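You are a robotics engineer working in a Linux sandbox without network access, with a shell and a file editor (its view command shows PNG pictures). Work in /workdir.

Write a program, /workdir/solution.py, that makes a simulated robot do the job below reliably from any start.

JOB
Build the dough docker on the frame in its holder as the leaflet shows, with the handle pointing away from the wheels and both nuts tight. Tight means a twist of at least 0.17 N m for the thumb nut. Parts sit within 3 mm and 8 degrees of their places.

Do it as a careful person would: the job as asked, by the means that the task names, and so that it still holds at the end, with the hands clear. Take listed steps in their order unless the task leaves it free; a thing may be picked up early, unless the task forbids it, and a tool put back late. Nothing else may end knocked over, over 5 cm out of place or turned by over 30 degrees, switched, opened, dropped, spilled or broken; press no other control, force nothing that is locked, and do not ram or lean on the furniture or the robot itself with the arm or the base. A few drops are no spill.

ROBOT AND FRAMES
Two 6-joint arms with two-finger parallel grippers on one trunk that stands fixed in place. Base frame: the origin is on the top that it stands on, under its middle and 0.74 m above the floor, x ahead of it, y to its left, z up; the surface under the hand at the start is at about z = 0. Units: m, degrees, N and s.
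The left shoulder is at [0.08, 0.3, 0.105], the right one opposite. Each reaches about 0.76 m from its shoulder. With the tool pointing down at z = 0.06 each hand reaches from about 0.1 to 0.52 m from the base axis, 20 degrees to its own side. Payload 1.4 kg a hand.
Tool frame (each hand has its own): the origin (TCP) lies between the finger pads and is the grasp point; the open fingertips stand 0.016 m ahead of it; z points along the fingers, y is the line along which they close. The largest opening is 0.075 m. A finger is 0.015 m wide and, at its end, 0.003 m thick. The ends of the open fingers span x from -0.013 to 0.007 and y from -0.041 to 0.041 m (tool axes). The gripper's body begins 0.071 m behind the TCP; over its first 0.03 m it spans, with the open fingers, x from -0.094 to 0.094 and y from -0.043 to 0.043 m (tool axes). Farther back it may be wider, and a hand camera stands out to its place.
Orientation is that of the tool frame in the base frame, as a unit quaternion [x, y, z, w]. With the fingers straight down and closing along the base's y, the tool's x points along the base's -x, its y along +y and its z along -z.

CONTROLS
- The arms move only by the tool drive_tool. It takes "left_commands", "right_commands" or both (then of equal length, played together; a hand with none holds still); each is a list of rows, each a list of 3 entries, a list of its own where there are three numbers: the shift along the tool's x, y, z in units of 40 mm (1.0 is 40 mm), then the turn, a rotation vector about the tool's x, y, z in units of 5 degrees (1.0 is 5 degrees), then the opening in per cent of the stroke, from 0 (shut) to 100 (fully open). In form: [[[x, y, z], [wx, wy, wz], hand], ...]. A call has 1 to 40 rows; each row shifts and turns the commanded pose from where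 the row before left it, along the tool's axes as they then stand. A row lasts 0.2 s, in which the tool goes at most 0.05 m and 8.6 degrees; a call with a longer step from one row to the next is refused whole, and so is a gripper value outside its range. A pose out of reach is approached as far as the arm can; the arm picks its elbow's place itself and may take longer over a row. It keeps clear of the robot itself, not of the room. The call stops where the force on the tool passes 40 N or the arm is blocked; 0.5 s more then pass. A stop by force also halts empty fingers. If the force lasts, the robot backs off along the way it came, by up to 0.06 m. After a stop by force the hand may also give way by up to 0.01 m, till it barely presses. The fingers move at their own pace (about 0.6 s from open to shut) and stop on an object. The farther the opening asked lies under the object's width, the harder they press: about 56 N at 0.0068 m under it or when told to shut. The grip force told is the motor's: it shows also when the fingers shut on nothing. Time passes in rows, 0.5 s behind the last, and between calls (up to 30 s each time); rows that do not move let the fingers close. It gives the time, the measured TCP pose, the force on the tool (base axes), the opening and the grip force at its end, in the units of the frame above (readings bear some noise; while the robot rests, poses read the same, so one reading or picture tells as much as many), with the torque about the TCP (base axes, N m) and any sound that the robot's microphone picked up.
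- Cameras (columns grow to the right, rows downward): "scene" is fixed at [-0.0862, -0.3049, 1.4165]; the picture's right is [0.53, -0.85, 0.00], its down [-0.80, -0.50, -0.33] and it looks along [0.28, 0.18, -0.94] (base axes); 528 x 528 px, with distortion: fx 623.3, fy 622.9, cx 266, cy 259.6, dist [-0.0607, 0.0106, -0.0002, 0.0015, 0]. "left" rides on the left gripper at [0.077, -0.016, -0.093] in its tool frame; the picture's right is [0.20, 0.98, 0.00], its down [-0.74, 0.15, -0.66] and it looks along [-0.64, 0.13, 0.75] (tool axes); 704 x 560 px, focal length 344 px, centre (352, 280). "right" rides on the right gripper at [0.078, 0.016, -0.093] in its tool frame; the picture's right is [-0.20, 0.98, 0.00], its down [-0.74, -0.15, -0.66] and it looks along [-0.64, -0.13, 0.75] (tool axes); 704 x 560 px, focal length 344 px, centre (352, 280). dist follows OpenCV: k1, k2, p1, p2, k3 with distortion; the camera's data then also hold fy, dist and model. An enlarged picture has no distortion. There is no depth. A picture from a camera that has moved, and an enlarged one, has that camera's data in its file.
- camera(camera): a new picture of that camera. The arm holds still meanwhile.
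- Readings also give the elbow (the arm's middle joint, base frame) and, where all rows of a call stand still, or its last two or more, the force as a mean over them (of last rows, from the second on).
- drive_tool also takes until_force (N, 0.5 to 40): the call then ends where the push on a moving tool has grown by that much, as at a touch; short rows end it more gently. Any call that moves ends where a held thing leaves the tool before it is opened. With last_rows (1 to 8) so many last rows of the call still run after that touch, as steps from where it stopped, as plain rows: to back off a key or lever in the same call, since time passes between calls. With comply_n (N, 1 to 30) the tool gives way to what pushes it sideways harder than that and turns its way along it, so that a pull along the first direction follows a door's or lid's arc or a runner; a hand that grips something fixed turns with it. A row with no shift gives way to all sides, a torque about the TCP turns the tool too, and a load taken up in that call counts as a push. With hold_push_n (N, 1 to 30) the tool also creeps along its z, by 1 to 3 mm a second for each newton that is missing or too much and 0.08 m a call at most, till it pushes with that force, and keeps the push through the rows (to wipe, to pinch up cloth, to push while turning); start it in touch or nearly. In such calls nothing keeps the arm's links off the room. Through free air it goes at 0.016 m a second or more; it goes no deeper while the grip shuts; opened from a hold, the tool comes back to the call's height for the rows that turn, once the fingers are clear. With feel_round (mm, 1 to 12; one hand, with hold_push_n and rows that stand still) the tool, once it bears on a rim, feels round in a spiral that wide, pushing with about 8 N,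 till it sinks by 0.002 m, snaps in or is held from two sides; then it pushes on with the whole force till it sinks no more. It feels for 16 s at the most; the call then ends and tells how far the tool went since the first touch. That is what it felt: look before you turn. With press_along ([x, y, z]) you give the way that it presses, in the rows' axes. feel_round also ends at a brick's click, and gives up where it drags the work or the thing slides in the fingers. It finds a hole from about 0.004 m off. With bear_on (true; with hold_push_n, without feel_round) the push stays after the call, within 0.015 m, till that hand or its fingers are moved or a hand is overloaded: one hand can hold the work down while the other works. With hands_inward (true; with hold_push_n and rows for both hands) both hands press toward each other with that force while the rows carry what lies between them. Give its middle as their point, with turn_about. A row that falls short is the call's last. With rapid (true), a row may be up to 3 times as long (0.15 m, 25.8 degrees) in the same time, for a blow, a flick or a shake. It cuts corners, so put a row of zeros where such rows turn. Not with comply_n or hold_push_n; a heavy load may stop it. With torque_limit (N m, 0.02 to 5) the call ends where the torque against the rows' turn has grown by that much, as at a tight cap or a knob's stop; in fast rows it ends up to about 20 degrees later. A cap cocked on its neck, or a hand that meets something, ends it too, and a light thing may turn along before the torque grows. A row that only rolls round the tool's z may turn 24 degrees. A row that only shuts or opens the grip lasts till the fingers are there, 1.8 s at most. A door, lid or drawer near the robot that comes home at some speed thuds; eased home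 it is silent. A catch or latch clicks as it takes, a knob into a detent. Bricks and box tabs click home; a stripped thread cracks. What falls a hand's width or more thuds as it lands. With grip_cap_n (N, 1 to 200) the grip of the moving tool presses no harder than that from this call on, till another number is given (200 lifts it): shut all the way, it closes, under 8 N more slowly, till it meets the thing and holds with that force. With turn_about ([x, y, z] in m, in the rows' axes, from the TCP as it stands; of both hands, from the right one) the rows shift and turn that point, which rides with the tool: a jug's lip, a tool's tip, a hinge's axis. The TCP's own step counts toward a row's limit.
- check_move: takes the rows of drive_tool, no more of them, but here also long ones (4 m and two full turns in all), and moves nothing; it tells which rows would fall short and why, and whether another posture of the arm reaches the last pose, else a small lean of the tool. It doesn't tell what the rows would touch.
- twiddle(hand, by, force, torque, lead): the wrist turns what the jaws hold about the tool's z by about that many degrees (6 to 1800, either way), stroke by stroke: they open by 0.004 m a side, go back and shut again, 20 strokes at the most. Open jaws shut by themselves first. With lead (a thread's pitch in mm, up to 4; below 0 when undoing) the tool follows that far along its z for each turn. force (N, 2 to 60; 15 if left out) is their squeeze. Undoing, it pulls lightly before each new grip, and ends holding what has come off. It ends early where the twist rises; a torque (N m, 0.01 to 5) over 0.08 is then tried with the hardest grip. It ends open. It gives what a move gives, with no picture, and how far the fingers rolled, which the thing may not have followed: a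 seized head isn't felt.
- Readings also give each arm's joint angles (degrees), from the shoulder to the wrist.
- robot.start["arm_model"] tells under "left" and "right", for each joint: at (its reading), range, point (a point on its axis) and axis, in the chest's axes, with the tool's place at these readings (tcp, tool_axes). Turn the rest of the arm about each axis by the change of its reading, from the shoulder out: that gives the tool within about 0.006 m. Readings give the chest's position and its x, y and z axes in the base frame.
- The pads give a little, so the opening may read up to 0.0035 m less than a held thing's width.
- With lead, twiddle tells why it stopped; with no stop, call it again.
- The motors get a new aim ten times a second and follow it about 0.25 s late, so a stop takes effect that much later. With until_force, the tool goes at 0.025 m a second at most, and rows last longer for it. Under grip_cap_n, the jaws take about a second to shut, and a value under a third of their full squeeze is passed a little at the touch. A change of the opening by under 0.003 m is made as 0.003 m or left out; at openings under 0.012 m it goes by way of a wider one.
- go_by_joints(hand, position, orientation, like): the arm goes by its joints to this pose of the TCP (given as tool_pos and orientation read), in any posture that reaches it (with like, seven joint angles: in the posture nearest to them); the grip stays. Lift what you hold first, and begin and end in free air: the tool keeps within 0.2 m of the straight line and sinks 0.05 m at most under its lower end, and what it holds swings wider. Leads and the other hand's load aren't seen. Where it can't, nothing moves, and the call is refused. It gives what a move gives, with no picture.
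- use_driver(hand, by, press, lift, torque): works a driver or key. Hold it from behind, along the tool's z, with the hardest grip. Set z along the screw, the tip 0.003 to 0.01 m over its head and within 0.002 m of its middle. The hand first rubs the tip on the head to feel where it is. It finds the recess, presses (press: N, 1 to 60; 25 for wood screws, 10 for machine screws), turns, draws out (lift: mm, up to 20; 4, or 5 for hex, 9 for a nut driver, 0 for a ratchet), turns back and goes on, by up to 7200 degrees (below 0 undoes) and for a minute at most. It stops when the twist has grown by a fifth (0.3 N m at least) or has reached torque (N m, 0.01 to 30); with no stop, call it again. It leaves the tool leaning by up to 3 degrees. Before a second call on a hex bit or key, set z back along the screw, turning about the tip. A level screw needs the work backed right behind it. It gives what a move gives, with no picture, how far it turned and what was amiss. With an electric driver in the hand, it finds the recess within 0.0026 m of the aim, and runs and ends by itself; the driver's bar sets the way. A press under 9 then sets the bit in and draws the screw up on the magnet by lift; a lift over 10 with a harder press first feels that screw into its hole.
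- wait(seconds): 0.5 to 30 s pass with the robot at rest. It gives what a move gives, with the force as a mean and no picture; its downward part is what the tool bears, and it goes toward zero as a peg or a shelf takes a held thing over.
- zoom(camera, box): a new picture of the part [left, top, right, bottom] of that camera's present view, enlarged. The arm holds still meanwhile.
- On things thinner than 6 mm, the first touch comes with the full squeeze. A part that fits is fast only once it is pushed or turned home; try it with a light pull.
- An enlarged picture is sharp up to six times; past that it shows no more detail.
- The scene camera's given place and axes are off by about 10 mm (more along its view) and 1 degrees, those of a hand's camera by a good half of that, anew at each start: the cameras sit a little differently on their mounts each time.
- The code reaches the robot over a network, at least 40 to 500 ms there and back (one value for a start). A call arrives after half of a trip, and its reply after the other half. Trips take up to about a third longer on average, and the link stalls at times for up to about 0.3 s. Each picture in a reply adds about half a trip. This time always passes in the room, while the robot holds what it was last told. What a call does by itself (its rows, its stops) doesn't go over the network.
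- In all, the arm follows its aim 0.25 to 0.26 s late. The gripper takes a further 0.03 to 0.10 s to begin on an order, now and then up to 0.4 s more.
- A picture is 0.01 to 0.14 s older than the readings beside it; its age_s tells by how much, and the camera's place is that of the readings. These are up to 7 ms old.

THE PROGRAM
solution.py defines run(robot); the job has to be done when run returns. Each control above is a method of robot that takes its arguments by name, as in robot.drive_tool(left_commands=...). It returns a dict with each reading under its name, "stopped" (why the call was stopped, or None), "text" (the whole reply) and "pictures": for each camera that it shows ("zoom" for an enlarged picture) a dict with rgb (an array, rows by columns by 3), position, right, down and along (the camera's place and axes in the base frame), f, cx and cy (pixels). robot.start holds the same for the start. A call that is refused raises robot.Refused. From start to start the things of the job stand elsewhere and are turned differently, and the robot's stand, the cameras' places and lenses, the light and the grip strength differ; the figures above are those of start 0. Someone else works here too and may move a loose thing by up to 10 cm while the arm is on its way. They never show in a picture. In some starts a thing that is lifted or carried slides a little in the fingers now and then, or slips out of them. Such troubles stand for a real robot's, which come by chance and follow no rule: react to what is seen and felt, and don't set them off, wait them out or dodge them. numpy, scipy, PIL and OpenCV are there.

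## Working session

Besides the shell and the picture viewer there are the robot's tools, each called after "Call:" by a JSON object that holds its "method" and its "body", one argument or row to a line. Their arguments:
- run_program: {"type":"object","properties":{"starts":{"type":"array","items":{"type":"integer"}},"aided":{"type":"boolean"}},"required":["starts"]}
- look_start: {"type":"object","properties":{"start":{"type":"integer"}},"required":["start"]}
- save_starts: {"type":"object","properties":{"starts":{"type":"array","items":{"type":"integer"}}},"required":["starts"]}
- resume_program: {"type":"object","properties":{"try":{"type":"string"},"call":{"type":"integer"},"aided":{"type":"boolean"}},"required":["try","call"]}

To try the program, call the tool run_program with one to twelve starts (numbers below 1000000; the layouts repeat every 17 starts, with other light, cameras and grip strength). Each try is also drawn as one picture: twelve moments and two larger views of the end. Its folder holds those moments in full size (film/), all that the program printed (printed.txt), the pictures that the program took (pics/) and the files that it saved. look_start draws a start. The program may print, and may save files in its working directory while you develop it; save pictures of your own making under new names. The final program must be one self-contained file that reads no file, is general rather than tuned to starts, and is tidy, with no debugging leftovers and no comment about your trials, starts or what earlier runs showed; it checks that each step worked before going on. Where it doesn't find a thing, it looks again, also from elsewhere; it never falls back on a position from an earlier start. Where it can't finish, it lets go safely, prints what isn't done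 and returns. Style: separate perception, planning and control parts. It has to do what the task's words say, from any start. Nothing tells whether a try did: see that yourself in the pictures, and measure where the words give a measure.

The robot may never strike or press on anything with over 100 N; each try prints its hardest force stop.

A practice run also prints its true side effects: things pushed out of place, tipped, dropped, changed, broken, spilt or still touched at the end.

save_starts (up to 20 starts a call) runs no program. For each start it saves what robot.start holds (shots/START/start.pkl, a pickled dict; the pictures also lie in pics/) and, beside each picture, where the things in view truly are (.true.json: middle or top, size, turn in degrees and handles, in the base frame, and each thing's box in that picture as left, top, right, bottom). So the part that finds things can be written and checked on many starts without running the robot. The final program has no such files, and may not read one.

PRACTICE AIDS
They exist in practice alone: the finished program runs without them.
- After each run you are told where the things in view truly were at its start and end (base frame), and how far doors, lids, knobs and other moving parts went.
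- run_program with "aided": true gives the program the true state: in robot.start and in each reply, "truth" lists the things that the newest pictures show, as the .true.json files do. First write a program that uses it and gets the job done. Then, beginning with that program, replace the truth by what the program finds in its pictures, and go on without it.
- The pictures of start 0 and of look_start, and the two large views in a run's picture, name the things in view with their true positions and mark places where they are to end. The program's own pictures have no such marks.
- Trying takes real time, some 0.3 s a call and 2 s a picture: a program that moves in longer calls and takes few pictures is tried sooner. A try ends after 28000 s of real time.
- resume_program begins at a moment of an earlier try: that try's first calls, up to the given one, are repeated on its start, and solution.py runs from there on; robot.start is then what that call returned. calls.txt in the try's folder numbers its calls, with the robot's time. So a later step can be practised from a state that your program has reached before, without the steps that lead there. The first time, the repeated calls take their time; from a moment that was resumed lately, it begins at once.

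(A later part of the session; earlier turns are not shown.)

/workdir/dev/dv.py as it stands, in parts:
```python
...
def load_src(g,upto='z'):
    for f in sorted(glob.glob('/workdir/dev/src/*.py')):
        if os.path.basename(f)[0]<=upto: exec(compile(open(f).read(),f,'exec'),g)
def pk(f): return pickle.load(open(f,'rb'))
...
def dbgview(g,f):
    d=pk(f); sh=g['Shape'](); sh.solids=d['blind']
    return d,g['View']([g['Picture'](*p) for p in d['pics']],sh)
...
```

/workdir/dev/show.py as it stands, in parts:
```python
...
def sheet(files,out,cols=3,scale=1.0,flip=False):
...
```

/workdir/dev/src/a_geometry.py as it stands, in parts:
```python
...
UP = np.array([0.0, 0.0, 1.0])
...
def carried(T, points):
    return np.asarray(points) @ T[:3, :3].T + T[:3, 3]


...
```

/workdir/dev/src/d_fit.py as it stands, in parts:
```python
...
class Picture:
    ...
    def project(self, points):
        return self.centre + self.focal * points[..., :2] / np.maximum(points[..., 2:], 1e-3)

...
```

```bash
cd /workdir/dev; cat src/g_plan.py src/h_hand.py
```

```text
# =============================================================================
# Planning: what the arms must keep clear of
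# =============================================================================
TABLE = box((-2000, -2000, -500), (2000, 2000, 0))
TRUNK = cylinder(58, 0, 900)


@lru_cache(maxsize=32)
def finger_balls(opening):
    """Balls (x, y, z, radius) that fill both fingers at that opening (mm), in the tool's axes."""
    balls = []
    for z in (14, 10, 6, 2, -3, -8, -14, -21, -30, -41):
        thickness = np.interp(z, (-48, -13.3, 16), (20.5, 6.4, 1.8))
        radius = max(thickness / 2, 2.0)
        front = np.interp(z, (-48, -25, 16), (-58, -40, -7.4))
        for x in np.linspace(front + radius, 7.2 - radius, round((7.2 - front) / (2.4 * radius)) + 1):
            balls += [(x, side * (opening + thickness) / 2, z, radius) for side in (-1, 1)]
    return np.array(balls) * MM


def gripper_balls(arm):
    camera = arm.read_mount[:3, 3] / MM
    balls = [(x, y, -69, 17) for x in (-80, -55, -30, -5) for y in (-36, -12, 12, 36)]
    balls += [(-44, 0, -105, 32), (-44, 0, -140, 32), (-44, 0, -170, 42)]
    balls += [(*camera, 17), (*(camera + (9, 0, -22)), 20)]
    balls += [(*(camera + share * ((-20, 0, -125) - camera)), 8) for share in (0.3, 0.5, 0.7)]
    return np.array(balls) * MM


def part_balls(kind, hold):
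    """Balls that fill a held part, in the tool's axes."""
    low, high = np.array(kind.solids[-1].half), kind.height * MM
    radius = min(high, kind.width * MM) / 2
    reach = np.maximum(low[:2] + kind.solids[-1].radius - radius, 0)
    spots = [np.linspace(-r, r, round(2 * r / radius) + 1) for r in (*reach, high / 2 - radius)]
    centres = np.array(list(itertools.product(*spots)))
    if kind.solids[-1].radius:
        centres[:, :2] *= np.minimum(1, reach[0] / (np.linalg.norm(centres[:, :2], axis=1, keepdims=True) + 1e-9))
    centres = carried(hold, centres + kind.solids[-1].pose[:3, 3])
    return np.column_stack([centres, np.full(len(centres), radius)])


def rod_between(a, b, radius):
    return Solid(pose((a + b) / 2, shortest_turn(UP, b - a)), UP * (np.linalg.norm(b - a) / 2 + 0.6 * radius), radius)


def arm_solids(arm, joints):
    shoulder, elbow, knuckle, wrist = arm.bones(joints)
    tool = arm.tool(joints)
    return [rod_between(shoulder, elbow, 0.05), rod_between(elbow, knuckle, 0.06), rod_between(knuckle, wrist, 0.045),
            box((-100, -60, -170), (15, 60, 16)).at(tool), box((0, -35, -130), (95, 35, -75)).at(tool)]


def foot_solids(arm, berth):
    """An arm's foot, with the berth (mm) that the robot itself gives it."""
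    place = pose((*arm.base[:2], 0))
    plate = Solid(place, np.array([40, 102, 8 + berth]) * MM, berth * MM)
    return [cylinder(20 + berth, 0, 135 + berth).at(place), plate]


def gaps(balls, solids, horizon=0.03):
    """For each stack of balls (n, m, 4) the least gap to any of the solids, up to the horizon."""
    least = np.full(len(balls), horizon)
    if not len(balls):
        return least
    middle = balls[..., :3].mean(1)
    extent = (np.linalg.norm(balls[..., :3] - middle[:, None], axis=-1) + balls[..., 3]).max(1)
    for solid in solids:
        near = np.flatnonzero(solid.distances(middle) < extent + horizon)
        if len(near):
            least[near] = np.minimum(least[near], (solid.distances(balls[near, :, :3]) - balls[near, :, 3]).min(1))
    return least


def placed(balls, poses):
    centres = balls[:, :3] @ poses[:, :3, :3].transpose(0, 2, 1) + poses[:, None, :3, 3]
    return np.concatenate([centres, np.broadcast_to(balls[:, 3:], centres.shape[:2] + (1,))], axis=-1)


def balls_along(a, b, shares, radius):
    centres = a[:, None] + np.array(shares)[:, None] * (b - a)[:, None]
    return np.concatenate([centres, np.full(centres.shape[:2] + (1,), radius)], axis=-1)


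class Room:
    """The free room of one arm, with the other arm at the given joint angles."""

    def __init__(self, arm, scene, other, other_joints):
        self.arm, self.scene = arm, scene
        self.far = scene.furniture() + [TRUNK] + foot_solids(other, 70) + arm_solids(other, other_joints)
        self.fixed = self.far + foot_solids(arm, 28) + scene.fixtures()

    def things(self, but=None):
        return [solid for thing in self.scene.things() if thing is not but for solid in thing.solids()]

    def body_gap(self, joints, tools, solids):
        shoulder, elbow, knuckle, wrist = self.arm.bones(joints)
        gripper = placed(gripper_balls(self.arm), tools)
        upper_arm = balls_along(shoulder, elbow, (0.3, 0.55, 0.8, 1.0), 0.042)
        forearm = np.concatenate([balls_along(elbow, knuckle, (0.25, 0.5, 0.75, 1.0), 0.045),
                                  balls_along(knuckle, wrist, (0.5,), 0.042)], axis=1)
        hand = np.concatenate([gripper, placed(np.array([(0, 0, -0.01, 0.045)]), tools)], axis=1)
        offsets, along = hand[..., :3] - shoulder[:, None], unit(elbow - shoulder)[:, None]
        offsets -= np.clip(np.sum(offsets * along, -1, keepdims=True), 0, UPPER_ARM) * along
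        own = np.min(np.linalg.norm(offsets, axis=-1) - hand[..., 3], axis=1) - 0.05
        return np.min([gaps(gripper, solids), gaps(forearm, solids), gaps(upper_arm, self.far), own], axis=0)

    def gap(self, joints, opening, load=None):
        """The least gap of the whole arm, and of the balls that it carries, to anything."""
        tools = self.arm.tool(joints)
        balls = finger_balls(round(opening)) if load is None else np.vstack([finger_balls(round(opening)), load])
        solids = self.fixed + self.things() + [TABLE]
        return np.minimum(self.body_gap(joints, tools, solids), gaps(placed(balls, tools), solids))

    def cost(self, tools, opening, target=None):
        """How awkward each pose is, with the fingers round the target; infinite where it can't be taken."""
        shape, tools = tools.shape[:-2], tools.reshape(-1, 4, 4)
        joints = self.arm.joints_for(tools)
        slack = self.arm.slack(joints)
        cost = np.full(len(tools), np.inf)
        good = np.flatnonzero(slack > 3)
        solids = self.fixed + self.things(but=target)
        body = self.body_gap(joints[good], tools[good], solids + [TABLE] + (target.solids() if target else [])) / MM
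        good, body = good[body > 3], body[body > 3]
        balls = placed(finger_balls(round(opening)), tools[good])
        fingers, floor = gaps(balls, solids) / MM, gaps(balls, [TABLE]) / MM
        awkward = (np.maximum(1 - slack[good] / 12, 0) ** 2 * 6 + np.maximum(1 - body / 15, 0) ** 2 * 8
                   + np.maximum(1 - fingers / 8, 0) ** 2 * 6 + (joints[good, 4] / 60) ** 2 + (joints[good, 5] / 110) ** 2)
        cost[good] = np.where((fingers > 1.2) & (floor > 1.2), awkward, np.inf)
        return cost.reshape(shape)

    def route(self, start, goal, opening, load=None):
        """Joint angles to pass through from start to goal, clear of everything; None if there is no way."""
        ends = self.arm.tool(np.array([start, goal]))[:, :3, 3]
        end_gaps = self.gap(np.array([start, goal]), opening, load)
        known = {}

        def free(a, b, margin):
            key = (a.tobytes(), b.tobytes(), margin)
            if key not in known:
                joints = np.linspace(a, b, int(np.abs(b - a).max() / 1.5) + 3)
                away = np.linalg.norm(self.arm.tool(joints)[:, None, :3, 3] - ends, axis=-1)
                needed = np.minimum(margin, (end_gaps - 1.5 * MM + 0.25 * away).min(1))
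                known[key] = bool(np.all(self.gap(joints, opening, load) >= needed))
            return known[key]

        outs, ins = self.stopovers(start), self.stopovers(goal)
        ways = [[]] + [[via] for via in outs + ins] + [[a, b] for a in outs for b in ins]
        ways = sorted(([start, *way, goal] for way in ways),
                      key=lambda way: np.abs(np.diff(way, axis=0)).max(1).sum() + 8 * len(way))
        for margin in (22 * MM, 10 * MM):
            for way in ways:
                if all(free(a, b, margin) for a, b in zip(way[:1] + way[-2:0:-1], way[1:2] + way[:1:-1])):
                    return way[1:]
        return None

    def stopovers(self, joints):
        """Postures above this one and nearer to the shoulder."""
        T = self.arm.tool(joints)
        inward = unit((self.arm.base - T[:3, 3]) * (1, 1, 0))
        poses = [shifted(T, UP * up + inward * back) for up in (0.03, 0.07, 0.13) for back in (0, 0.07)]
        poses += [tool_pose((*self.arm.base[:2], 0) + reach * direction(joints[0]) + UP * height, joints[0], 35)
                  for reach, height in ((0.27, 0.13), (0.27, 0.25), (0.38, 0.23))]
        return [via for via in self.arm.joints_for(np.array(poses)) if self.arm.slack(via) > 2]


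# =============================================================================
# Planning: grasps
# =============================================================================
HOVER = 40 * MM           # above a grasp, where the hand looks before it goes down
APPROACH = 22.0           # mm of a part's underside above the studs, where the hand looks before it goes down
FINGER_PLAY = 14.0        # mm by which the fingers open wider than the part
RELEASE_PLAY = 8.0
REGRIP = 5.0              # the cost of setting a part down and taking it again


@lru_cache(maxsize=8)
def grips(kind):
    """Tool poses in the part's axes that take it between the fingertips, and what each costs."""
    poses, costs = [], []
    for (x, height), heading, tilt in itertools.product(kind.sites, (0, 180), range(-50, 61, 5)):
        if heading and kind.spin < 360:
            continue
        R = tool_pose((0, 0, 0), heading, tilt)[:3, :3]
        lowest = R @ (np.copysign(7.0, tilt), 0, 16)
        lead = np.interp(tilt, (-25, 25), (-1, 1)) * (7.5 if kind is WHEEL else 5.5 if height < 4 else 3.5)
        over = R @ (lead, 0, 16)
        poses.append(pose(np.array([x - over[0], 0, height - lowest[2]]) * MM, R))
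        costs.append(((tilt - 32) / 20) ** 2 + (20 if kind is WHEEL and not 25 <= abs(tilt) <= 60 else 0))
    return np.array(poses), np.array(costs)


def spins(step, finest=10):
    return np.array([upright((0, 0, 0), angle) for angle in np.arange(0, 360, step or finest)])


@dataclass
class Transfer:
    """How a part is taken from where it lies, and where it is taken to."""
    arm: Arm
    thing: Thing
    grip: np.ndarray      # the tool in the part's axes
    pick: np.ndarray      # the tool where it takes the part
    goal: np.ndarray      # the part where it is to end
    mounts: bool          # on its seat, or else on the table for a better grip
    cost: float


def lifted(poses, heights):
    poses = np.repeat(poses[..., None, :, :], len(heights), axis=-3)
    poses[..., 2, 3] += heights
    return poses


def pick_costs(room, thing):
    """For each grip on a part, the best tool pose and its cost."""
    kind = thing.kind
    poses, costs = grips(kind)
    tools = (thing.pose @ spins(kind.spin))[None] @ poses[:, None]
    cost = room.cost(tools, kind.width + FINGER_PLAY, thing)
    fine = np.isfinite(cost)
    cost[fine] += 0.3 * room.cost(lifted(tools[fine], [HOVER / 2, HOVER]), kind.width + FINGER_PLAY, thing).sum(1)
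    return tools[np.arange(len(poses)), cost.argmin(1)], cost.min(1) + costs / 2


def free_descent(room, step, tools):
    """How far above its seat (m) each grip must let the part go, and how awkward the way there is."""
    top = STUD_TOP + APPROACH - step.z
    worst, left = np.zeros(len(tools)), np.full(len(tools), np.inf)
    going = np.arange(len(tools))
    for height in np.linspace(top, 1.5, int(top / 7) + 2):
        cost = room.cost(lifted(tools[going], [height * MM])[:, 0], step.kind.width + RELEASE_PLAY)
        if step.z + height > SHOULDER - min(step.kind.height, 20) - 8:
            worst[going] = np.maximum(worst[going], cost)
        going = going[cost < worst[going] + 4]
        left[going] = height * MM
    return left, worst


def mount_costs(room, step):
    """For each grip, the best pose of the seated part and its cost."""
    kind = step.kind
    poses, costs = grips(kind)
    seats = room.scene.frame @ step.seat @ spins(kind.spin if kind.spin > 90 else 0)
    left, worst = free_descent(room, step, (seats[None] @ poses[:, None]).reshape(-1, 4, 4))
    cost = (worst + (left / 0.035) ** 2).reshape(len(poses), -1)
    return seats[cost.argmin(1)], cost.min(1) + costs / 2


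def spare_places(room, kind):
    """Clear places on the table, in reach of both arms, where a part may be set down."""
    grid = np.array([(x, y, 0.01) for x in np.arange(0.18, 0.43, 0.02) for y in np.arange(-0.4, 0.41, 0.02)])
    clear = np.min([solid.distances(grid) for solid in room.fixed + room.things()], axis=0)
    middle = kind.solids[0].pose[:3, 3] * (1, 1, 0)
    places = []
    for _ in range(6):
        spot = grid[np.argmax(np.minimum(clear, 0.11) - 0.08 * np.abs(grid[:, 1]))] * (1, 1, 0)
        clear[np.linalg.norm(grid - spot, axis=1) < 0.1] = 0
        places += [pose(spot) @ spin @ pose(-middle) for spin in spins(30 if kind.spin > 90 else 360)
                   if kind.spin <= 90 or yaw_of(spin) % 360 < kind.spin]
    solids = room.fixed + room.things()
    return [T for T in places if gaps(part_balls(kind, T)[None], solids)[0] > 15 * MM]


def plan_transfer(rooms, things, step):
    """The next move of one of these parts: to its seat, or to where a grip for that can be had."""
    poses = grips(step.kind)[0]
    seats, mounting = map(np.array, zip(*[mount_costs(room, step) for room in rooms]))

    def table(stops):
        return map(np.array, zip(*[zip(*[pick_costs(room, stop) for room in rooms]) for stop in stops]))

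    def cheapest(total):
        return np.unravel_index(total.argmin(), total.shape), total.min()

    picks, picking = table(things)
    (i, a, k), cost = cheapest(picking + mounting)
    best = Transfer(rooms[a].arm, things[i], poses[k], picks[i, a, k], seats[a, k], True, cost)
    stops = [Thing(step.kind, T) for T in spare_places(rooms[0], step.kind)] if cost > REGRIP + mounting.min() else []
    if stops:
        puts, putting = table(stops)
        rest = (putting + mounting).min((1, 2))
        hops = (putting[:, None] + putting[None]).min((2, 3)) + REGRIP
        for _ in range(2):
            rest = np.minimum(rest, (hops + rest).min(1))
        (i, j, a, k), cost = cheapest(picking[:, None] + (putting + rest[:, None, None])[None] + REGRIP)
        if cost < best.cost:
            best = Transfer(rooms[a].arm, things[i], poses[k], picks[i, a, k], puts[j, a, k] @ inverse(poses[k]), False, cost)
    return best if np.isfinite(best.cost) else None


# =============================================================================
# Control: one hand
# =============================================================================
ROW_SHIFT, ROW_TURN = 0.04, 7.5       # the longest row used
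ROWS_PER_CALL = 40


class Setback(Exception):
    """A step did not go as planned; the job looks again and retries."""


class Hand:
    """Drives one arm with its gripper, and takes pictures with its camera."""

    def __init__(self, robot, side):
        self.robot, self.side, self.arm = robot, side, Arm(side, robot.start)
        self.reply = robot.start
        self.aim = self.reading          # the commanded pose
        self.lag = np.zeros(6)           # by how much the joints trail their command in free air
        self.asked = MAX_OPENING
        self.held = self.hold = None     # the part in the fingers, and its pose in the tool's axes

    @property
    def reading(self):
        return read_pose(self.reply, self.side)

    @property
    def joints(self):
        return self.arm.read_joints(self.reading)

    @property
    def tool(self):
        return self.arm.tool(self.joints)

    @property
    def opening(self):
        return self.reply[f"{self.side}_width"] / MM

    @property
    def strain(self):
        """How far the command lies beyond the tool, in the base frame."""
        return self.arm.reading(self.arm.read_joints(self.aim) - self.lag)[:3, 3] - self.reading[:3, 3]

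    def drive(self, aims, **options):
        """Plays one row for each commanded pose; tells why it was stopped, if it was."""
        for first in range(0, len(aims), ROWS_PER_CALL):
            rows = []
            for aim in aims[first:first + ROWS_PER_CALL]:
                step, self.aim = inverse(self.aim) @ aim, aim
                rows.append([(step[:3, 3] / 0.04).tolist(), (turn_vector(step[:3, :3]) / 5).tolist(),
                             100 * self.asked / MAX_OPENING])
            self.reply = self.robot.drive_tool(**{f"{self.side}_commands": rows}, **options)
            if self.reply["stopped"]:
                self.aim = self.reading
                return self.reply["stopped"]
        return None

    def follow(self, way, pace=1.0, **options):
        """Runs through these joint angles, easing in and out."""
        corners = [self.arm.read_joints(self.aim)] + [joints + self.lag for joints in way]
        joints = np.vstack([np.linspace(a, b, int(np.abs(b - a).max() / 2) + 2) for a, b in zip(corners, corners[1:])])
        poses = self.arm.reading(joints)
        rows = np.cumsum([0] + [max(distance(a, b) / ROW_SHIFT, turn_between(a, b) / ROW_TURN) / pace + 1e-9
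                                for a, b in zip(poses, poses[1:])])
        speeds = np.ones(1)
        while speeds.sum() < rows[-1]:
            ramp = np.arange(len(speeds) + 1)
            speeds = np.minimum(1, 0.4 * (1 + np.minimum(ramp, ramp[::-1])))
        marks = np.cumsum(speeds) / speeds.sum() * rows[-1]
        return self.drive(self.arm.reading(np.column_stack([np.interp(marks, rows, j) for j in joints.T])), **options)

    def travel(self, way, pace=1.0):
        """Follows a way through free air."""
        stopped = self.follow(way, pace)
        if stopped:
            raise Setback(f"the {self.side} arm was stopped: {stopped}")
        self.lag = self.arm.read_joints(self.aim) - self.joints

    def line(self, goal, start=None):
        """Joint angles along the straight line of the tool to the goal."""
        start = self.tool if start is None else start
        count = int(max(distance(start, goal) / 0.008, turn_between(start, goal) / 4)) + 1
        way = self.arm.joints_for(np.array([blend(start, goal, (k + 1) / count) for k in range(count)]))
        if self.arm.slack(way).min() < -1:
            raise Setback(f"the {self.side} arm cannot reach that far")
        return way

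    def glide(self, goal, pace=0.5):
        self.travel(self.line(goal), pace)

    def settle(self, goal, tolerance=0.6 * MM, point=(0, 0, 0), tries=5):
        """Works against the joints' friction till that point of the tool is at its goal."""
        for _ in range(tries):
            miss = np.linalg.norm(carried(self.tool, point) - carried(goal, point))
            if miss < tolerance:
                break
            joints = self.arm.joints_for(goal)
            self.travel([joints - 0.25 * (joints - self.joints)], 0.5)

    def open_to(self, opening, force=200):
        self.asked = float(np.clip(opening, 0, MAX_OPENING))
        self.drive([self.aim], grip_cap_n=force)

    def look(self, point=None, zoom=2.0, wide=False):
        """A view from the camera: wide, enlarged round a point, or both."""
        lens, pictures = self.arm.lens, []
        if point is not None:
            half = lens.size / zoom / 2
            middle = np.clip(lens.project(carried(inverse(self.arm.camera(self.joints)), point)), half, lens.size - half)
            corners = np.concatenate([middle - half, middle + half]).astype(int).tolist()
            pictures.append(self.robot.zoom(camera=self.side, box=corners)["pictures"]["zoom"])
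        if point is None or wide:
            pictures.append(self.robot.camera(camera=self.side)["pictures"][self.side])
        view = View([Picture.of(data) for data in pictures])
        joints = self.arm.read_joints(camera_pose(pictures[0]) @ inverse(self.arm.read_mount))
        return Shot(self.arm, joints, view.behind(finger_shape(round(self.opening)), inverse(self.arm.camera_in_tool)))
```

```bash
cd /workdir/dev; cat src/i_job.py; cat hook.py; cat build.py; cat x1.py; cat x4.py
```

```text
# =============================================================================
# Control: the job
# =============================================================================
GRIP_FORCE = 25


class Job:
    def __init__(self, robot):
        self.hands = [Hand(robot, side) for side in ("left", "right")]
        self.scene = Scene()
        self.calibration = Calibration([hand.arm for hand in self.hands])

    def other(self, hand):
        return self.hands[1 - self.hands.index(hand)]

    def room(self, hand):
        return Room(hand.arm, self.scene, self.other(hand).arm, self.other(hand).joints)

    def go(self, hand, T):
        load = part_balls(hand.held.kind, hand.hold) if hand.held else None
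        way = self.room(hand).route(hand.joints, hand.arm.joints_for(T), max(hand.opening, hand.asked), load)
        if way is None:
            raise Setback(f"no free way for the {hand.side} arm")
        hand.travel(way)

    @staticmethod
    def parking(arm):
        return tool_pose((0.24, 0.42 * arm.outward, 0.22), 30 * arm.outward, 30)

    def park(self, hand):
        if distance(hand.tool, self.parking(hand.arm)) > 0.02:
            self.go(hand, self.parking(hand.arm))

    def find_camera(self, hand):
        views = {}
        for opening in (MAX_OPENING, 0):
            hand.open_to(opening)
            views[opening] = View(hand.look(hand.tool[:3, 3], 2.4, wide=True).view.pictures)
        fit = fit_mount(hand.arm, views.pop(0), views)
        note("mount", hand.side, fit.support, (inverse(fit.pose) - hand.arm.read_mount)[:3, 3] / MM)  # DBG
        hand.arm.mount = inverse(fit.pose)

    def calibrate(self, hand):
        hand.asked = 30
        for back, z, swing, tilt in ((0.12, 0.19, 0, 20), (0.07, 0.195, 0, 35), (0.02, 0.195, 45, 45),
                                     (0.02, 0.195, -45, 45), (0.04, 0.2, 0, 55)):
            holder = self.scene.holder
            heading = heading_of(holder[:3, 3] - hand.arm.base)
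            T = tool_pose(holder[:3, 3] - back * direction(heading) + z * UP, heading + swing, tilt)
            if not np.isfinite(self.room(hand).cost(T[None], 30)[0]):
                note("skip view", back, swing)  # DBG
                continue
            self.go(hand, T)
            shot = hand.look(holder[:3, 3] + 0.1 * UP, 2, wide=True)
            if any(seen[0].arm is hand.arm for seen in self.calibration.sightings):
                fit = locate(FRAME_IN_HOLDER, shot.view, shot.seen(holder), trust(0.01, 2, 2), 0.008, scale=0.8, keep=2)
            else:
                guesses = [shot.seen(turned_about(holder, hand.tool[:3, 3], turn([x, y, 0])))
                           for x in range(-6, 7, 3) for y in range(-6, 7, 3)]
                fit = locate(FRAME_IN_HOLDER, View(shot.view.pictures[1:], shot.view.blind), shot.seen(holder),
                             trust(0.03, 5, 5), 0.025, guesses=guesses, scale=0.7, keep=5)
                fit = refine(FRAME_IN_HOLDER, shot.view, fit.pose, fit.pose, trust(0.03, 5, 5))
            note("calib", hand.side, round(fit.support, 2), fit.count)  # DBG
            if fit.support > 0.45:
                self.calibration.add(shot, fit)
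                self.scene.holder = self.scene.frame = self.calibration.holder
        note("errors", hand.arm.errors, self.calibration.place)  # DBG

    def sight(self, hand, thing, reach=10 * MM):
        shot = hand.look(thing.middle, 2.5 if thing.kind.solids[0].radius else 1.5)
        spins_ = np.arange(-15, 16, 6) if thing.kind is WHEEL else (0,)
        fit = locate(thing.kind.shape, shot.view, shot.seen(thing.pose), trust(5 * MM, 1.0, 8), reach, spins_)
        T = shot.camera @ fit.pose
        note("sight", thing.kind.name, round(fit.support, 2), fit.count, (T - thing.pose)[:3, 3] / MM, lean_of(T), versus(thing.kind, T))  # DBG
        draw(shot, [(thing.kind.shape, fit.pose)], "sight")  # DBG
        return upright(T[:3, 3], yaw_of(T) if thing.kind.spin else yaw_of(thing.pose))

    def see_held(self, hand, shot):
        kind = hand.held.kind
        belief = inverse(hand.arm.camera_in_tool) @ hand.hold
        fit = locate(kind.shape, shot.view, belief, trust(2 * MM, 4, 4), 3 * MM, keep=2)
        hold = hand.arm.camera_in_tool @ fit.pose
        note("held", round(fit.support, 2), fit.count, drift(hand.hold, hold)[:3] / MM, np.degrees(drift(hand.hold, hold)[3:]), np.sqrt(np.diag(np.linalg.inv(fit.weights))) * ([1e3] * 3 + [57] * 3), versus(kind, shot.camera @ fit.pose))  # DBG
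        hand.hold = hold
        return fit

    def take(self, hand, transfer):
        thing, kind = transfer.thing, transfer.thing.kind
        hand.asked = kind.width + FINGER_PLAY
        self.go(hand, raised(transfer.pick, HOVER))
        seen = self.sight(hand, thing)
        pick = seen @ inverse(thing.pose) @ transfer.pick
        hand.glide(pick)
        hand.settle(pick)
        note("at pick", (hand.tool - pick)[:3, 3] / MM, hand.reply[hand.side + "_wrist_force"])  # DBG
        hand.open_to(0, GRIP_FORCE)
        note("gripped", hand.opening, hand.reply[hand.side + "_grip_force"])  # DBG
        hand.held, hand.hold = thing, inverse(hand.tool) @ pick @ inverse(transfer.grip)
        self.scene.loose.remove(thing)
        hand.glide(raised(pick, HOVER))
        shot = hand.look(hand.tool[:3, 3], 3)
        fit = self.see_held(hand, shot)
        draw(shot, [(kind.shape, fit.pose)], "held")  # DBG

    def aim_at_post(self, hand, part):
        shot = hand.look(part[:3, 3] - 0.02 * UP, 2)
        fit = self.see_held(hand, shot)
        view = shot.view.behind(hand.held.kind.shape, fit.pose)
        for thing in self.scene.mounted:
            view = view.behind(thing.kind.shape, shot.seen(thing.pose))
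        frame = locate(FRAME, view, shot.seen(self.scene.frame), trust(2 * MM, 0.7, 0.7), 4 * MM, keep=2)
        T = shot.camera @ frame.pose
        top = lambda T: carried(T, (0, 0, SHOULDER * MM))  # DBG
        note("frame", round(frame.support, 2), frame.count, (top(T) - top(self.scene.frame)) / MM, np.degrees(drift(self.scene.frame, T)[3:]), versus(None, T))  # DBG
        draw(shot, [(hand.held.kind.shape, fit.pose), (FRAME, frame.pose)], "aim")  # DBG
        return T

    def thread_on(self, hand, transfer, step):
        seat = inverse(self.scene.frame) @ transfer.goal
        frame = self.scene.frame

        def tool_at(height):
            return frame @ raised(seat, (height - step.z) * MM) @ inverse(hand.hold)

        self.go(hand, tool_at(STUD_TOP + APPROACH))
        frame = self.aim_at_post(hand, hand.tool @ hand.hold)
        hand.glide(tool_at(STUD_TOP + 5), 0.3)
        hand.settle(tool_at(STUD_TOP + 5), point=hand.hold[:3, 3])
        frame = self.aim_at_post(hand, hand.tool @ hand.hold)
        hand.glide(tool_at(SHOULDER + 4), 0.2)
        hand.settle(tool_at(SHOULDER + 4), point=hand.hold[:3, 3])
        frame = self.aim_at_post(hand, hand.tool @ hand.hold)
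        lowest = step.z + free_descent(self.room(hand), step, tool_at(step.z)[None])[0][0] / MM
        height = SHOULDER + 4
        while height > lowest:
            height = max(lowest, height - (10 if height > SHOULDER - 10 else 35))
            stopped = hand.follow(hand.line(tool_at(height)), 0.2)
            note("down", height, stopped, (hand.tool - tool_at(height))[:3, 3] / MM, hand.opening, hand.reply[hand.side + "_wrist_force"])  # DBG
            if stopped or (hand.tool - tool_at(height))[2, 3] > 4 * MM:
                break
        self.aim_at_post(hand, hand.tool @ hand.hold)
        hand.open_to(step.kind.width + RELEASE_PLAY)
        note("released", [l for l in hand.reply["text"].splitlines() if "sound" in l or "heard" in l])  # DBG
        thing, hand.held = hand.held, None
        thing.pose = self.scene.frame @ seat
        self.scene.mounted.append(thing)
        hand.glide(tool_at(STUD_TOP + 12))
        shot = hand.look(thing.middle, 2)
        note("ended", versus(step.kind, thing.pose))  # DBG
        draw(shot, [], "end")  # DBG

    def set_down(self, hand, transfer):
        put = transfer.goal @ inverse(hand.hold)
        self.go(hand, raised(put, HOVER))
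        hand.glide(raised(put, 1 * MM))
        hand.open_to(hand.held.kind.width + FINGER_PLAY)
        thing, hand.held = hand.held, None
        thing.pose = transfer.goal
        self.scene.loose.append(thing)
        hand.glide(raised(put, HOVER))

    def do(self, step):
        while True:
            rooms = [Room(hand.arm, self.scene, self.other(hand).arm,
                          self.other(hand).arm.joints_for(self.parking(self.other(hand).arm))) for hand in self.hands]
            transfer = plan_transfer(rooms, [thing for thing in self.scene.loose if thing.kind is step.kind], step)
            hand = self.hands[transfer.arm is self.hands[1].arm]
            note("PLAN", step, hand.side, transfer.thing.pose[:2, 3], ht(transfer.pick), ht(transfer.goal @ transfer.grip), round(transfer.cost, 1), transfer.mounts)  # DBG
            self.park(self.other(hand))
            self.take(hand, transfer)
            checkpoint(self, "held", transfer)  # DBG
            if transfer.mounts:
                return self.thread_on(hand, transfer, step)
            self.set_down(hand, transfer)


# ---------------------------------------------------------------- development harness
import json, os, pickle, sys, time, traceback
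np.set_printoptions(precision=2, suppress=True, linewidth=200)
NAMES = {'docker wheel': WHEEL, 'spacer ring': RING, 'long sleeve': SLEEVE, 'docker handle': HANDLE, 'top link': LINK, 'thumb nut': NUT}
KINDS = {k.name: k for k in STOCK}
class Dev:
    calls = 0; clock = 0; truth = []; every = {}; drawn = 0; log = None; saved = 0
class Counted:
    def __init__(self, robot, start):
        self.robot, self.start, self.Refused = robot, start, robot.Refused
    def __getattr__(self, name):
        def call(**kw):
            r = getattr(self.robot, name)(**kw)
            Dev.calls += 1; Dev.clock = r.get('clock', Dev.clock)
            if r.get('truth'):
                Dev.truth = r['truth']
                for t in r['truth']: Dev.every[(t['name'], tuple(np.round(t['centre'], 2)))] = t
            if r.get('stopped'): note('  !stopped', r['stopped'], '|', r['text'][:400].replace('\n', ' '))
            for l in r.get('text', '').splitlines():
                if not l.startswith(('clock', 'left_', 'right_', 'chest', 'left joints allow', 'right joints allow')) and name not in ('zoom', 'camera', 'check_move'): note('  >', l[:250])
            return r
        return call
def tru(*names):
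    return ' | '.join('%s %s y%.0f t%s' % (t['name'].split()[-1], (np.array(t['centre']) * 1e3).round().astype(int), t['yaw'], t.get('tilt')) for t in Dev.truth if t['name'].split()[-1] in names and abs(t['centre'][2]) > .03)
def note(*a):
    print('%4d %5.0f' % (Dev.calls, Dev.clock), *[round(float(x), 2) if isinstance(x, (float, np.floating)) else x for x in a], file=Dev.log, flush=True)
def ht(T): return '%.0f/%.0f' % (wrap(heading_of(T[:3, 1]) - 90), np.degrees(np.arctan2(T[:3, 2] @ np.cross(T[:3, 1], UP), -T[2, 2])))
def true_pose(t):
    c = np.array(t['centre']); c[2] = 0 if t['name'] != 'top link' else .012
    if t['name'] == 'docker handle': c = c - direction(float(t['yaw'])) * .055
    if t['name'] == 'leaflet': return upright(c - direction(t['yaw'] + 90.) * .0965, t['yaw'] + 90)
    return upright(c, t['yaw'])
def versus(kind, T):
    mid = carried(T, kind.solids[0].pose[:3, 3] if kind else (0, 0, .0815))
    c = [t for t in Dev.truth if NAMES.get(t['name'], 0) is kind or (kind is None and t['name'] == 'docker frame')]
    if not c: return ''
    t = min(c, key=lambda t: np.linalg.norm(mid - t['centre']))
    return 'est-true %s yaw %.1f true tilt %s est %.1f' % ((mid - t['centre']) / MM, wrap(yaw_of(T) - t['yaw'], (kind.spin or 1e-3) if kind else 360), t.get('tilt'), lean_of(T))
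def draw(shot, items, name):
    pic = shot.view.pictures[0]; im = pic.rgb[:, :, ::-1].copy()
    for k, (shape, T) in enumerate(items):
        for p, P, n in View([pic], shot.view.blind).edges(shape, T):
            for u in p.project(P): cv2.circle(im, (int(round(u[0] * 16)), int(round(u[1] * 16))), 12, [(255, 0, 255), (0, 255, 255), (255, 255, 0)][k % 3], -1, cv2.LINE_AA, 4)
    os.makedirs('dbg', exist_ok=True); cv2.imwrite('dbg/%04d_%s.jpg' % (Dev.calls, name), im)
    pickle.dump(dict(side=shot.arm.side, joints=shot.joints, pics=[(p.rgb, p.focal, p.centre) for p in shot.view.pictures], blind=shot.view.blind.solids, camera=shot.camera,
                     cit=shot.arm.camera_in_tool, poses=[T for _, T in items], truth=Dev.truth), open('dbg/%04d_%s.pkl' % (Dev.calls, name), 'wb'))
def plain(x, job):
    if isinstance(x, Kind): return ('@kind', x.name)
    if isinstance(x, Arm): return ('@arm', x.side)
    if isinstance(x, (Thing, Transfer)): return ('@' + type(x).__name__, {k: plain(v, job) for k, v in vars(x).items()})
    if isinstance(x, list): return [plain(v, job) for v in x]
    return x
def revive(x, job):
    if isinstance(x, tuple) and x and isinstance(x[0], str):
        if x[0] == '@kind': return KINDS[x[1]]
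        if x[0] == '@arm': return [h.arm for h in job.hands if h.side == x[1]][0]
        if x[0][0] == '@': return globals()[x[0][1:]](**{k: revive(v, job) for k, v in x[1].items()})
    if isinstance(x, list): return [revive(v, job) for v in x]
    return x
def checkpoint(job, name, extra=None):
    s = dict(name=name, calls=Dev.calls, extra=plain(extra, job), scene={k: plain(v, job) for k, v in vars(job.scene).items()},
             hands=[dict({k: plain(v, job) for k, v in vars(h).items() if k not in ('robot', 'arm', 'reply')}, reply={k: v for k, v in h.reply.items() if k != 'pictures'}) for h in job.hands],
             arms=[(h.arm.mount, h.arm.errors) for h in job.hands], origin=Dev.origin)
    os.makedirs('cp', exist_ok=True); pickle.dump(s, open('cp/%04d.pkl' % Dev.calls, 'wb')); note('checkpoint', name, Dev.calls)
def true_scene(s, T):
    for t in T:
        if t['name'] in NAMES: s.loose.append(Thing(NAMES[t['name']], true_pose(t)))
        if t['name'] == 'docker frame': s.frame = s.holder = true_pose(t)
        if t['name'] == 'leaflet': s.leaflet = true_pose(t)
        if t['name'] == 'top link': s.rest = raised(true_pose(t), -.012)
def begin(robot):
    Dev.log = open('log.txt', 'w')
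    if 'arm_model' in robot.start and robot.start['clock'] == 0:
        Dev.origin = os.path.abspath('start.pkl'); pickle.dump(robot.start, open('start.pkl', 'wb')); Dev.truth = robot.start.get('truth') or []
        for t in Dev.truth: Dev.every[(t['name'], tuple(np.round(t['centre'], 2)))] = t
        return Job(Counted(robot, robot.start)), None
    s = pickle.load(open(RESUME, 'rb')); Dev.origin = s['origin']
    if not os.path.exists(Dev.origin): Dev.origin = ORIGIN
    job = Job(Counted(robot, pickle.load(open(Dev.origin, 'rb')))); Dev.calls = s['calls']
    vars(job.scene).update({k: revive(v, job) for k, v in s['scene'].items()})
    for h, d, (m, e) in zip(job.hands, s['hands'], s['arms']):
        vars(h).update({k: revive(v, job) for k, v in d.items()}); h.arm.mount = m; h.arm.set_errors(e)
    return job, (s['name'], revive(s['extra'], job))
def run(robot):
    job, state = begin(robot)
    try: experiment(job, state)
    except Exception:
        traceback.print_exc(file=Dev.log); Dev.log.flush(); print('FAILED', traceback.format_exc()[-300:])
"""build.py final | build.py EXPERIMENT.py [RUN CALL]"""
import sys,glob,re,os
src=''.join(open(f).read() for f in sorted(glob.glob('/workdir/dev/src/*.py')))
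if sys.argv[1]=='final':
    out=''.join(l for l in src.splitlines(True) if '# DBG' not in l).rstrip()+'\n'
else:
    out=src+open('/workdir/dev/hook.py').read()+open(sys.argv[1]).read()
    if len(sys.argv)>2:
        d=glob.glob('/workdir/runs/%s*'%sys.argv[2])[0]
        o=d
        while not os.path.exists(o+'/start.pkl'): o=re.search(r"ORIGIN = '(.*)/start.pkl'",open(o+'/solution.py').read()).group(1)
        out+="\nRESUME = '%s/cp/%04d.pkl'\nORIGIN = '%s/start.pkl'\n"%(d,int(sys.argv[3]),o); print(os.path.basename(d))
compile(out,'solution.py','exec'); open('/workdir/solution.py','w').write(out); print(len(out.splitlines()),'lines')
def experiment(job, state):
    if not state:
        for hand in job.hands: job.find_camera(hand)
        for hand, s in zip(job.hands, (1, -1)):
            for x, y, z, yaw, tilt in [(.30,.33,.17,5,5),(.27,.30,.15,-95,0),(.27,.15,.17,-35,5)]:
                hand.travel([hand.arm.joints_for(tool_pose((x, y * s, z), yaw * s, tilt))]); hand.look()
            hand.travel([hand.arm.joints_for(job.parking(hand.arm))])
        true_scene(job.scene, Dev.every.values()); note('known', [t.kind.name for t in job.scene.loose])
        for hand in job.hands:
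            job.calibrate(hand); job.park(hand)
        checkpoint(job, 'ready')
    for step in leaflet_steps()[len(job.scene.mounted):13]:
        job.do(step); checkpoint(job, 'ready')
def experiment(job, state):
    step = leaflet_steps()[-2]; hand = job.hands[1]; job.park(job.hands[0])
    nut = min([t for t in job.scene.loose if t.kind is NUT], key=lambda t: t.pose[0, 3])
    k = list(range(-50, 61, 5)).index(45); grip = grips(NUT)[0][k]
    picks, costs = pick_costs(job.room(hand), nut); note(costs[k], ht(picks[k]))
    job.take(hand, Transfer(hand.arm, nut, grip, picks[k], None, True, 0))
    frame = job.scene.frame
    def tool_at(height, heading):
        T = upright(carried(frame, (step.x * MM, 0, height * MM)), 0) @ inverse(hand.hold)
        return turned_about(T, carried(frame, (step.x * MM, 0, 0)), turn(UP * (heading - (heading_of(T[:3, 1]) - 90))))
    job.go(hand, tool_at(STUD_TOP + 15, 85))
    frame = job.aim_at_post(hand, hand.tool @ hand.hold)
    hand.glide(tool_at(STUD_TOP + 4, 85), .3); hand.settle(tool_at(STUD_TOP + 4, 85), point=hand.hold[:3, 3])
    frame = job.aim_at_post(hand, hand.tool @ hand.hold)
    hand.settle(tool_at(STUD_TOP + 3, 85), point=hand.hold[:3, 3])
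    job.scene.frame = frame
    checkpoint(job, 'over')
    for h in (150, 148, 146, 144):
        hand.follow(hand.line(tool_at(h, 85)), .2)
        note(h, (hand.tool - tool_at(h, 85))[:3, 3] / MM, hand.reply['right_wrist_force'], tru('nut', 'link', 'frame'))
    job.aim_at_post(hand, hand.tool @ hand.hold)
    z = ((hand.tool @ hand.hold)[2, 3] - frame[2, 3]) / MM; note('z', z)
    for stroke in range(5):
        hand.follow([hand.arm.joints_for(tool_at(z - 2, a)) for a in np.linspace(85, -15, 21)][1:], .8)
        note('turned', (hand.tool - tool_at(z - 2, -15))[:3, 3] / MM, ht(hand.tool), hand.reply['right_wrist_force'], hand.reply['right_wrist_torque'], tru('nut', 'link', 'frame'))
        job.aim_at_post(hand, hand.tool @ hand.hold)
        hand.open_to(34)
        note('opened', tru('nut', 'link', 'frame'))
        hand.follow([hand.arm.joints_for(tool_at(z, a)) for a in np.linspace(-15, 85, 21)], 1)
        hand.open_to(0, GRIP_FORCE)
        note('shut', hand.opening, (hand.tool - tool_at(z, 85))[:3, 3] / MM, tru('nut', 'link', 'frame'))
```

```bash
cd /workdir/dev; cat dv.py show.py dims.py t21.py
```

```text
"""dev helpers: load the sources, pictures, overlays"""
import glob,pickle,json,sys,os
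import numpy as np, cv2
from show import sheet
np.set_printoptions(precision=2,suppress=True,linewidth=170)
def load_src(g,upto='z'):
    for f in sorted(glob.glob('/workdir/dev/src/*.py')):
        if os.path.basename(f)[0]<=upto: exec(compile(open(f).read(),f,'exec'),g)
def pk(f): return pickle.load(open(f,'rb'))
def campose(d):
    R=np.column_stack([d['right'],d['down'],d['along']]); u,_,v=np.linalg.svd(R); T=np.eye(4); T[:3,:3]=u@v; T[:3,3]=d['position']; return T
def overlay(g,pic,items,scale=1,crop=None):
    im=cv2.resize(pic.rgb[:,:,::-1].copy(),None,fx=scale,fy=scale,interpolation=cv2.INTER_CUBIC)
    allp=[]
    for k,(shape,T) in enumerate(items):
        for _,P,n in g['visible_edges'](shape,[pic],T):
            U=(pic.project(P)+.5)*scale-.5; allp.append(U)
            for u in U: cv2.circle(im,(int(round(u[0]*16)),int(round(u[1]*16))),12,[(255,0,255),(0,255,255),(255,255,0)][k%3],-1,cv2.LINE_AA,4)
    if crop and allp:
        U=np.vstack(allp); a=np.maximum(U.min(0)-crop,0).astype(int); b=(U.max(0)+crop).astype(int); im=im[a[1]:b[1],a[0]:b[0]]
    return im
def dbgview(g,f):
    d=pk(f); sh=g['Shape'](); sh.solids=d['blind']
    return d,g['View']([g['Picture'](*p) for p in d['pics']],sh)
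def overlay(g,view,items,scale=1,crop=None,gamma=1):
    pic=view.pictures[0]; im=(255*(pic.rgb[:,:,::-1]/255.)**gamma).astype(np.uint8)
    im=cv2.resize(im,None,fx=scale,fy=scale,interpolation=cv2.INTER_CUBIC); allp=[]
    for k,(shape,T) in enumerate(items):
        for _,P,n in g['View']([pic],view.blind).edges(shape,T):
            U=(pic.project(P)+.5)*scale-.5; allp.append(U)
            for u in U: cv2.circle(im,(int(round(u[0]*16)),int(round(u[1]*16))),14,[(255,0,255),(0,255,255),(255,255,0)][k%3],-1,cv2.LINE_AA,4)
    if crop and allp:
        U=np.vstack(allp); a=np.maximum(U.min(0)-crop,0).astype(int); b=(U.max(0)+crop).astype(int); im=im[a[1]:b[1],a[0]:b[0]]
    return im
import sys,pickle,cv2,numpy as np
def load(f):
    if f.endswith('.pkl'): return pickle.load(open(f,'rb'))['rgb'][:,:,::-1].copy()
    return cv2.imread(f)
def sheet(files,out,cols=3,scale=1.0,flip=False):
    ims=[]
    for f in files:
        im=load(f) if isinstance(f,str) else f[1]
        if flip: im=im[::-1,::-1].copy()
        if im.shape[:2]!=(560,704):
            k=min(560/im.shape[0],704/im.shape[1]); im=cv2.resize(im,None,fx=k,fy=k); c=np.zeros((560,704,3),np.uint8); c[:im.shape[0],:im.shape[1]]=im[:560,:704]; im=c
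        im=cv2.resize(im,None,fx=scale,fy=scale,interpolation=cv2.INTER_AREA)
        cv2.putText(im,(f if isinstance(f,str) else f[0]).split('/')[-1][:40],(4,14),0,.5,(0,255,255),1); ims.append(im)
    while len(ims)%cols: ims.append(ims[0]*0)
    cv2.imwrite(out,np.vstack([np.hstack(ims[i:i+cols]) for i in range(0,len(ims),cols)]))
if __name__=='__main__':
    sheet(sys.argv[5:],sys.argv[1],int(sys.argv[2]),float(sys.argv[3]),int(sys.argv[4]))
from dv import *
load_src(globals(),'g')
def tune(build,dims,free,obs,steps=(.4,.2,.1,.05),tilt=1.):
    def score(d,update=False):
        sh=build(**d); tot=0
        for o in obs:
            f=refine(sh,o[0],o[1],o[2],trust(.01,tilt,5),(2,1.3,1)); tot+=support_of(sh,o[0],f.pose,1.2)[0]
            if update: o[1]=f.pose
        return tot/len(obs)
    best=score(dims,True); print('start',best)
    for st in steps:
        for rep in range(2):
            for k in free:
                for sg in (1,-1):
                    while True:
                        d=dict(dims); d[k]+=sg*st; s=score(d)
                        if s>best+.001: dims=d; best=score(d,True); best=max(best,s)
                        else: break
        print(st,round(best,3),{k:round(v,2) for k,v in dims.items()})
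    return dims
from dims import *
def nut(r,h,b,ci,co,cr,ch,cb,hb):
    s=Shape(); s.lathe([(0,0),(cr-hb,0),(cr,hb),(cr,ch),(r-cb,ch),(r,ch+cb),(r,ch+cb+.1)],.8)
    s.lathe([(r,h-co-.1),(r,h-co),(r-co,h),(b+ci,h),(b,h-ci),(b,0)],.8); s.drum(r,ch+.3,h-co); s.drum(cr-.3,.3,ch)
    return s
dims=dict(r=11.2,h=17,b=2.8,ci=.8,co=.6,cr=8.2,ch=5,cb=.6,hb=.5)
obs=[]
d,v=dbgview(globals(),'../runs/015_start0/dbg/0501_held.pkl'); T=d['poses'][0]; ax=d['cit'][:3,:3].T@[0,1,0]
G=turned_about(T,carried(T,UP*.012),turn(ax*-8)); print(lean_of(d['camera']@G))
for f in ('0501_held','0503_aim'):
    d,v=dbgview(globals(),f'../runs/015_start0/dbg/{f}.pkl'); fit=locate(nut(**dims),v,[shifted(G,UP*z*MM) for z in (-4,-2,0,2,4)],trust(.004,.5,.3),.003); print(fit.support); obs.append([v,fit.pose,fit.pose])
for r in glob.glob('../runs/006_*')[:4]:
    d=pk(r+'/nut_z.pkl'); v=View([Picture.of(d)]); C=campose(d); R=d['readings']; C=turned_about(C,np.array(R['right_tool_pos']),turn(np.array([2,5.3,-1.])))
    G=inverse(C)@upright((.501,-.296,0),165); fit=locate(nut(**dims),v,[G],trust(.02,5,5),.025,keep=5); print(r,fit.support)
    if fit.support>.35: obs.append([v,fit.pose,fit.pose])
dims=tune(nut,dims,['r','b','ci','co','cr','ch','cb','hb'],obs,(.3,.15))
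sheet([('n',overlay(globals(),o[0],[(nut(**dims),o[1])],2,30,.6)) for o in obs],'/tmp/s.png',3,.8,True)
```

```bash
cd /workdir/dev; export OMP_NUM_THREADS=1; cat > t22.py <<'E'
from dv import *
load_src(globals(),'g')
ims=[]
for f in ('0501_held','0503_aim'):
    d,v=dbgview(globals(),f'../runs/015_start0/dbg/{f}.pkl'); p=v.pictures[0]; u=p.project(carried(d['poses'][0],UP*.008)).astype(int)
    im=p.rgb[max(0,u[1]-140):u[1]+140,max(0,u[0]-176):u[0]+176,::-1]; ims.append((f,cv2.resize((255*(im/255.)**.6).astype(np.uint8),(704,560),interpolation=cv2.INTER_CUBIC)))
for r in glob.glob('../runs/006_*')[:2]:
    d=pk(r+'/nut_z.pkl'); im=d['rgb']; m=(im[...,0].astype(int)-im[...,1]>50); y,x=np.nonzero(m); u=np.array([np.median(x),np.median(y)]).astype(int); print(u,d['f'])
    im=im[max(0,u[1]-140):u[1]+140,max(0,u[0]-176):u[0]+176,::-1]; ims.append((r,cv2.resize((255*(im/255.)**.6).astype(np.uint8),(704,560),interpolation=cv2.INTER_CUBIC)))
sheet(ims,'/tmp/s.png',2,1,True)
E
python t22.py; ls ../runs; cat ../shots/0/pics/*left*.true.json | head -c 1500
```

```text
[387 332] 1031.4
[409 407] 1031.4
002_start0
003_start0
004_start0
005_start0
006_start102
006_start17
006_start34
006_start51
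006_start68
006_start85
007_start0
007_start11
007_start13
007_start14
007_start15
007_start16
007_start2
007_start5
007_start7
007_start9
008_start0
008_start2
008_start7
008_start9
009_start0
009_start9
010_start0
011_start0
012_start0
013_start0
013_start9
014_start0
015_start0
{"time_s": 0.0, "things": [{"name": "docker wheel", "centre": [0.524, -0.135, 0.007], "size": [0.056, 0.054, 0.014], "yaw": 58.0, "tilt": 0, "foot_top_z": [0.0, 0.014]}, {"name": "spacer ring", "centre": [0.41, 0.391, 0.005], "size": [0.023, 0.023, 0.01], "yaw": -180.0, "tilt": 0, "foot_top_z": [0.0, 0.01], "box": [469, 180, 508, 218]}, {"name": "docker wheel", "centre": [0.266, 0.417, 0.007], "size": [0.056, 0.054, 0.014], "yaw": 150.0, "tilt": 0, "foot_top_z": [0.0, 0.014]}, {"name": "spacer ring", "centre": [0.305, 0.243, 0.005], "size": [0.023, 0.023, 0.01], "yaw": 13.0, "tilt": 0, "foot_top_z": [0.0, 0.01]}, {"name": "docker wheel", "centre": [0.233, 0.193, 0.007], "size": [0.056, 0.054, 0.014], "yaw": 3.0, "tilt": 0, "foot_top_z": [0.0, 0.014]}, {"name": "spacer ring", "centre": [0.366, 0.233, 0.005], "size": [0.023, 0.023, 0.01], "yaw": -22.0, "tilt": 0, "foot_top_z": [0.0, 0.01], "box": [215, 38, 266, 95]}, {"name": "docker wheel", "centre": [0.312, 0.147, 0.007], "size": [0.056, 0.054, 0.014], "yaw": -101.0, "tilt": 0, "foot_top_z": [0.0, 0.014]}, {"name": "spacer ring", "centre": [0.312, 0.311, 0.005], "size": [0.023, 0.023, 0.01], "yaw": 64.0, "tilt": 0, "foot_top_z": [0.0, 0.01], "box": [413, 0, 437, 4]}, {"name": "docker wheel", "centre": [0.445, 0.131, 0.007], "size": [0.056, 0.054, 0.014], "yaw": -150.0, "tilt": 0, "foot_top_z": [0.0, 0.014], "box": [8, 131, 118, 216]}, {"name": "long sleeve", "centre": [0.366, -0.412, 0.021], "size": [0.023, 0.023, 0.043], "ya
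```

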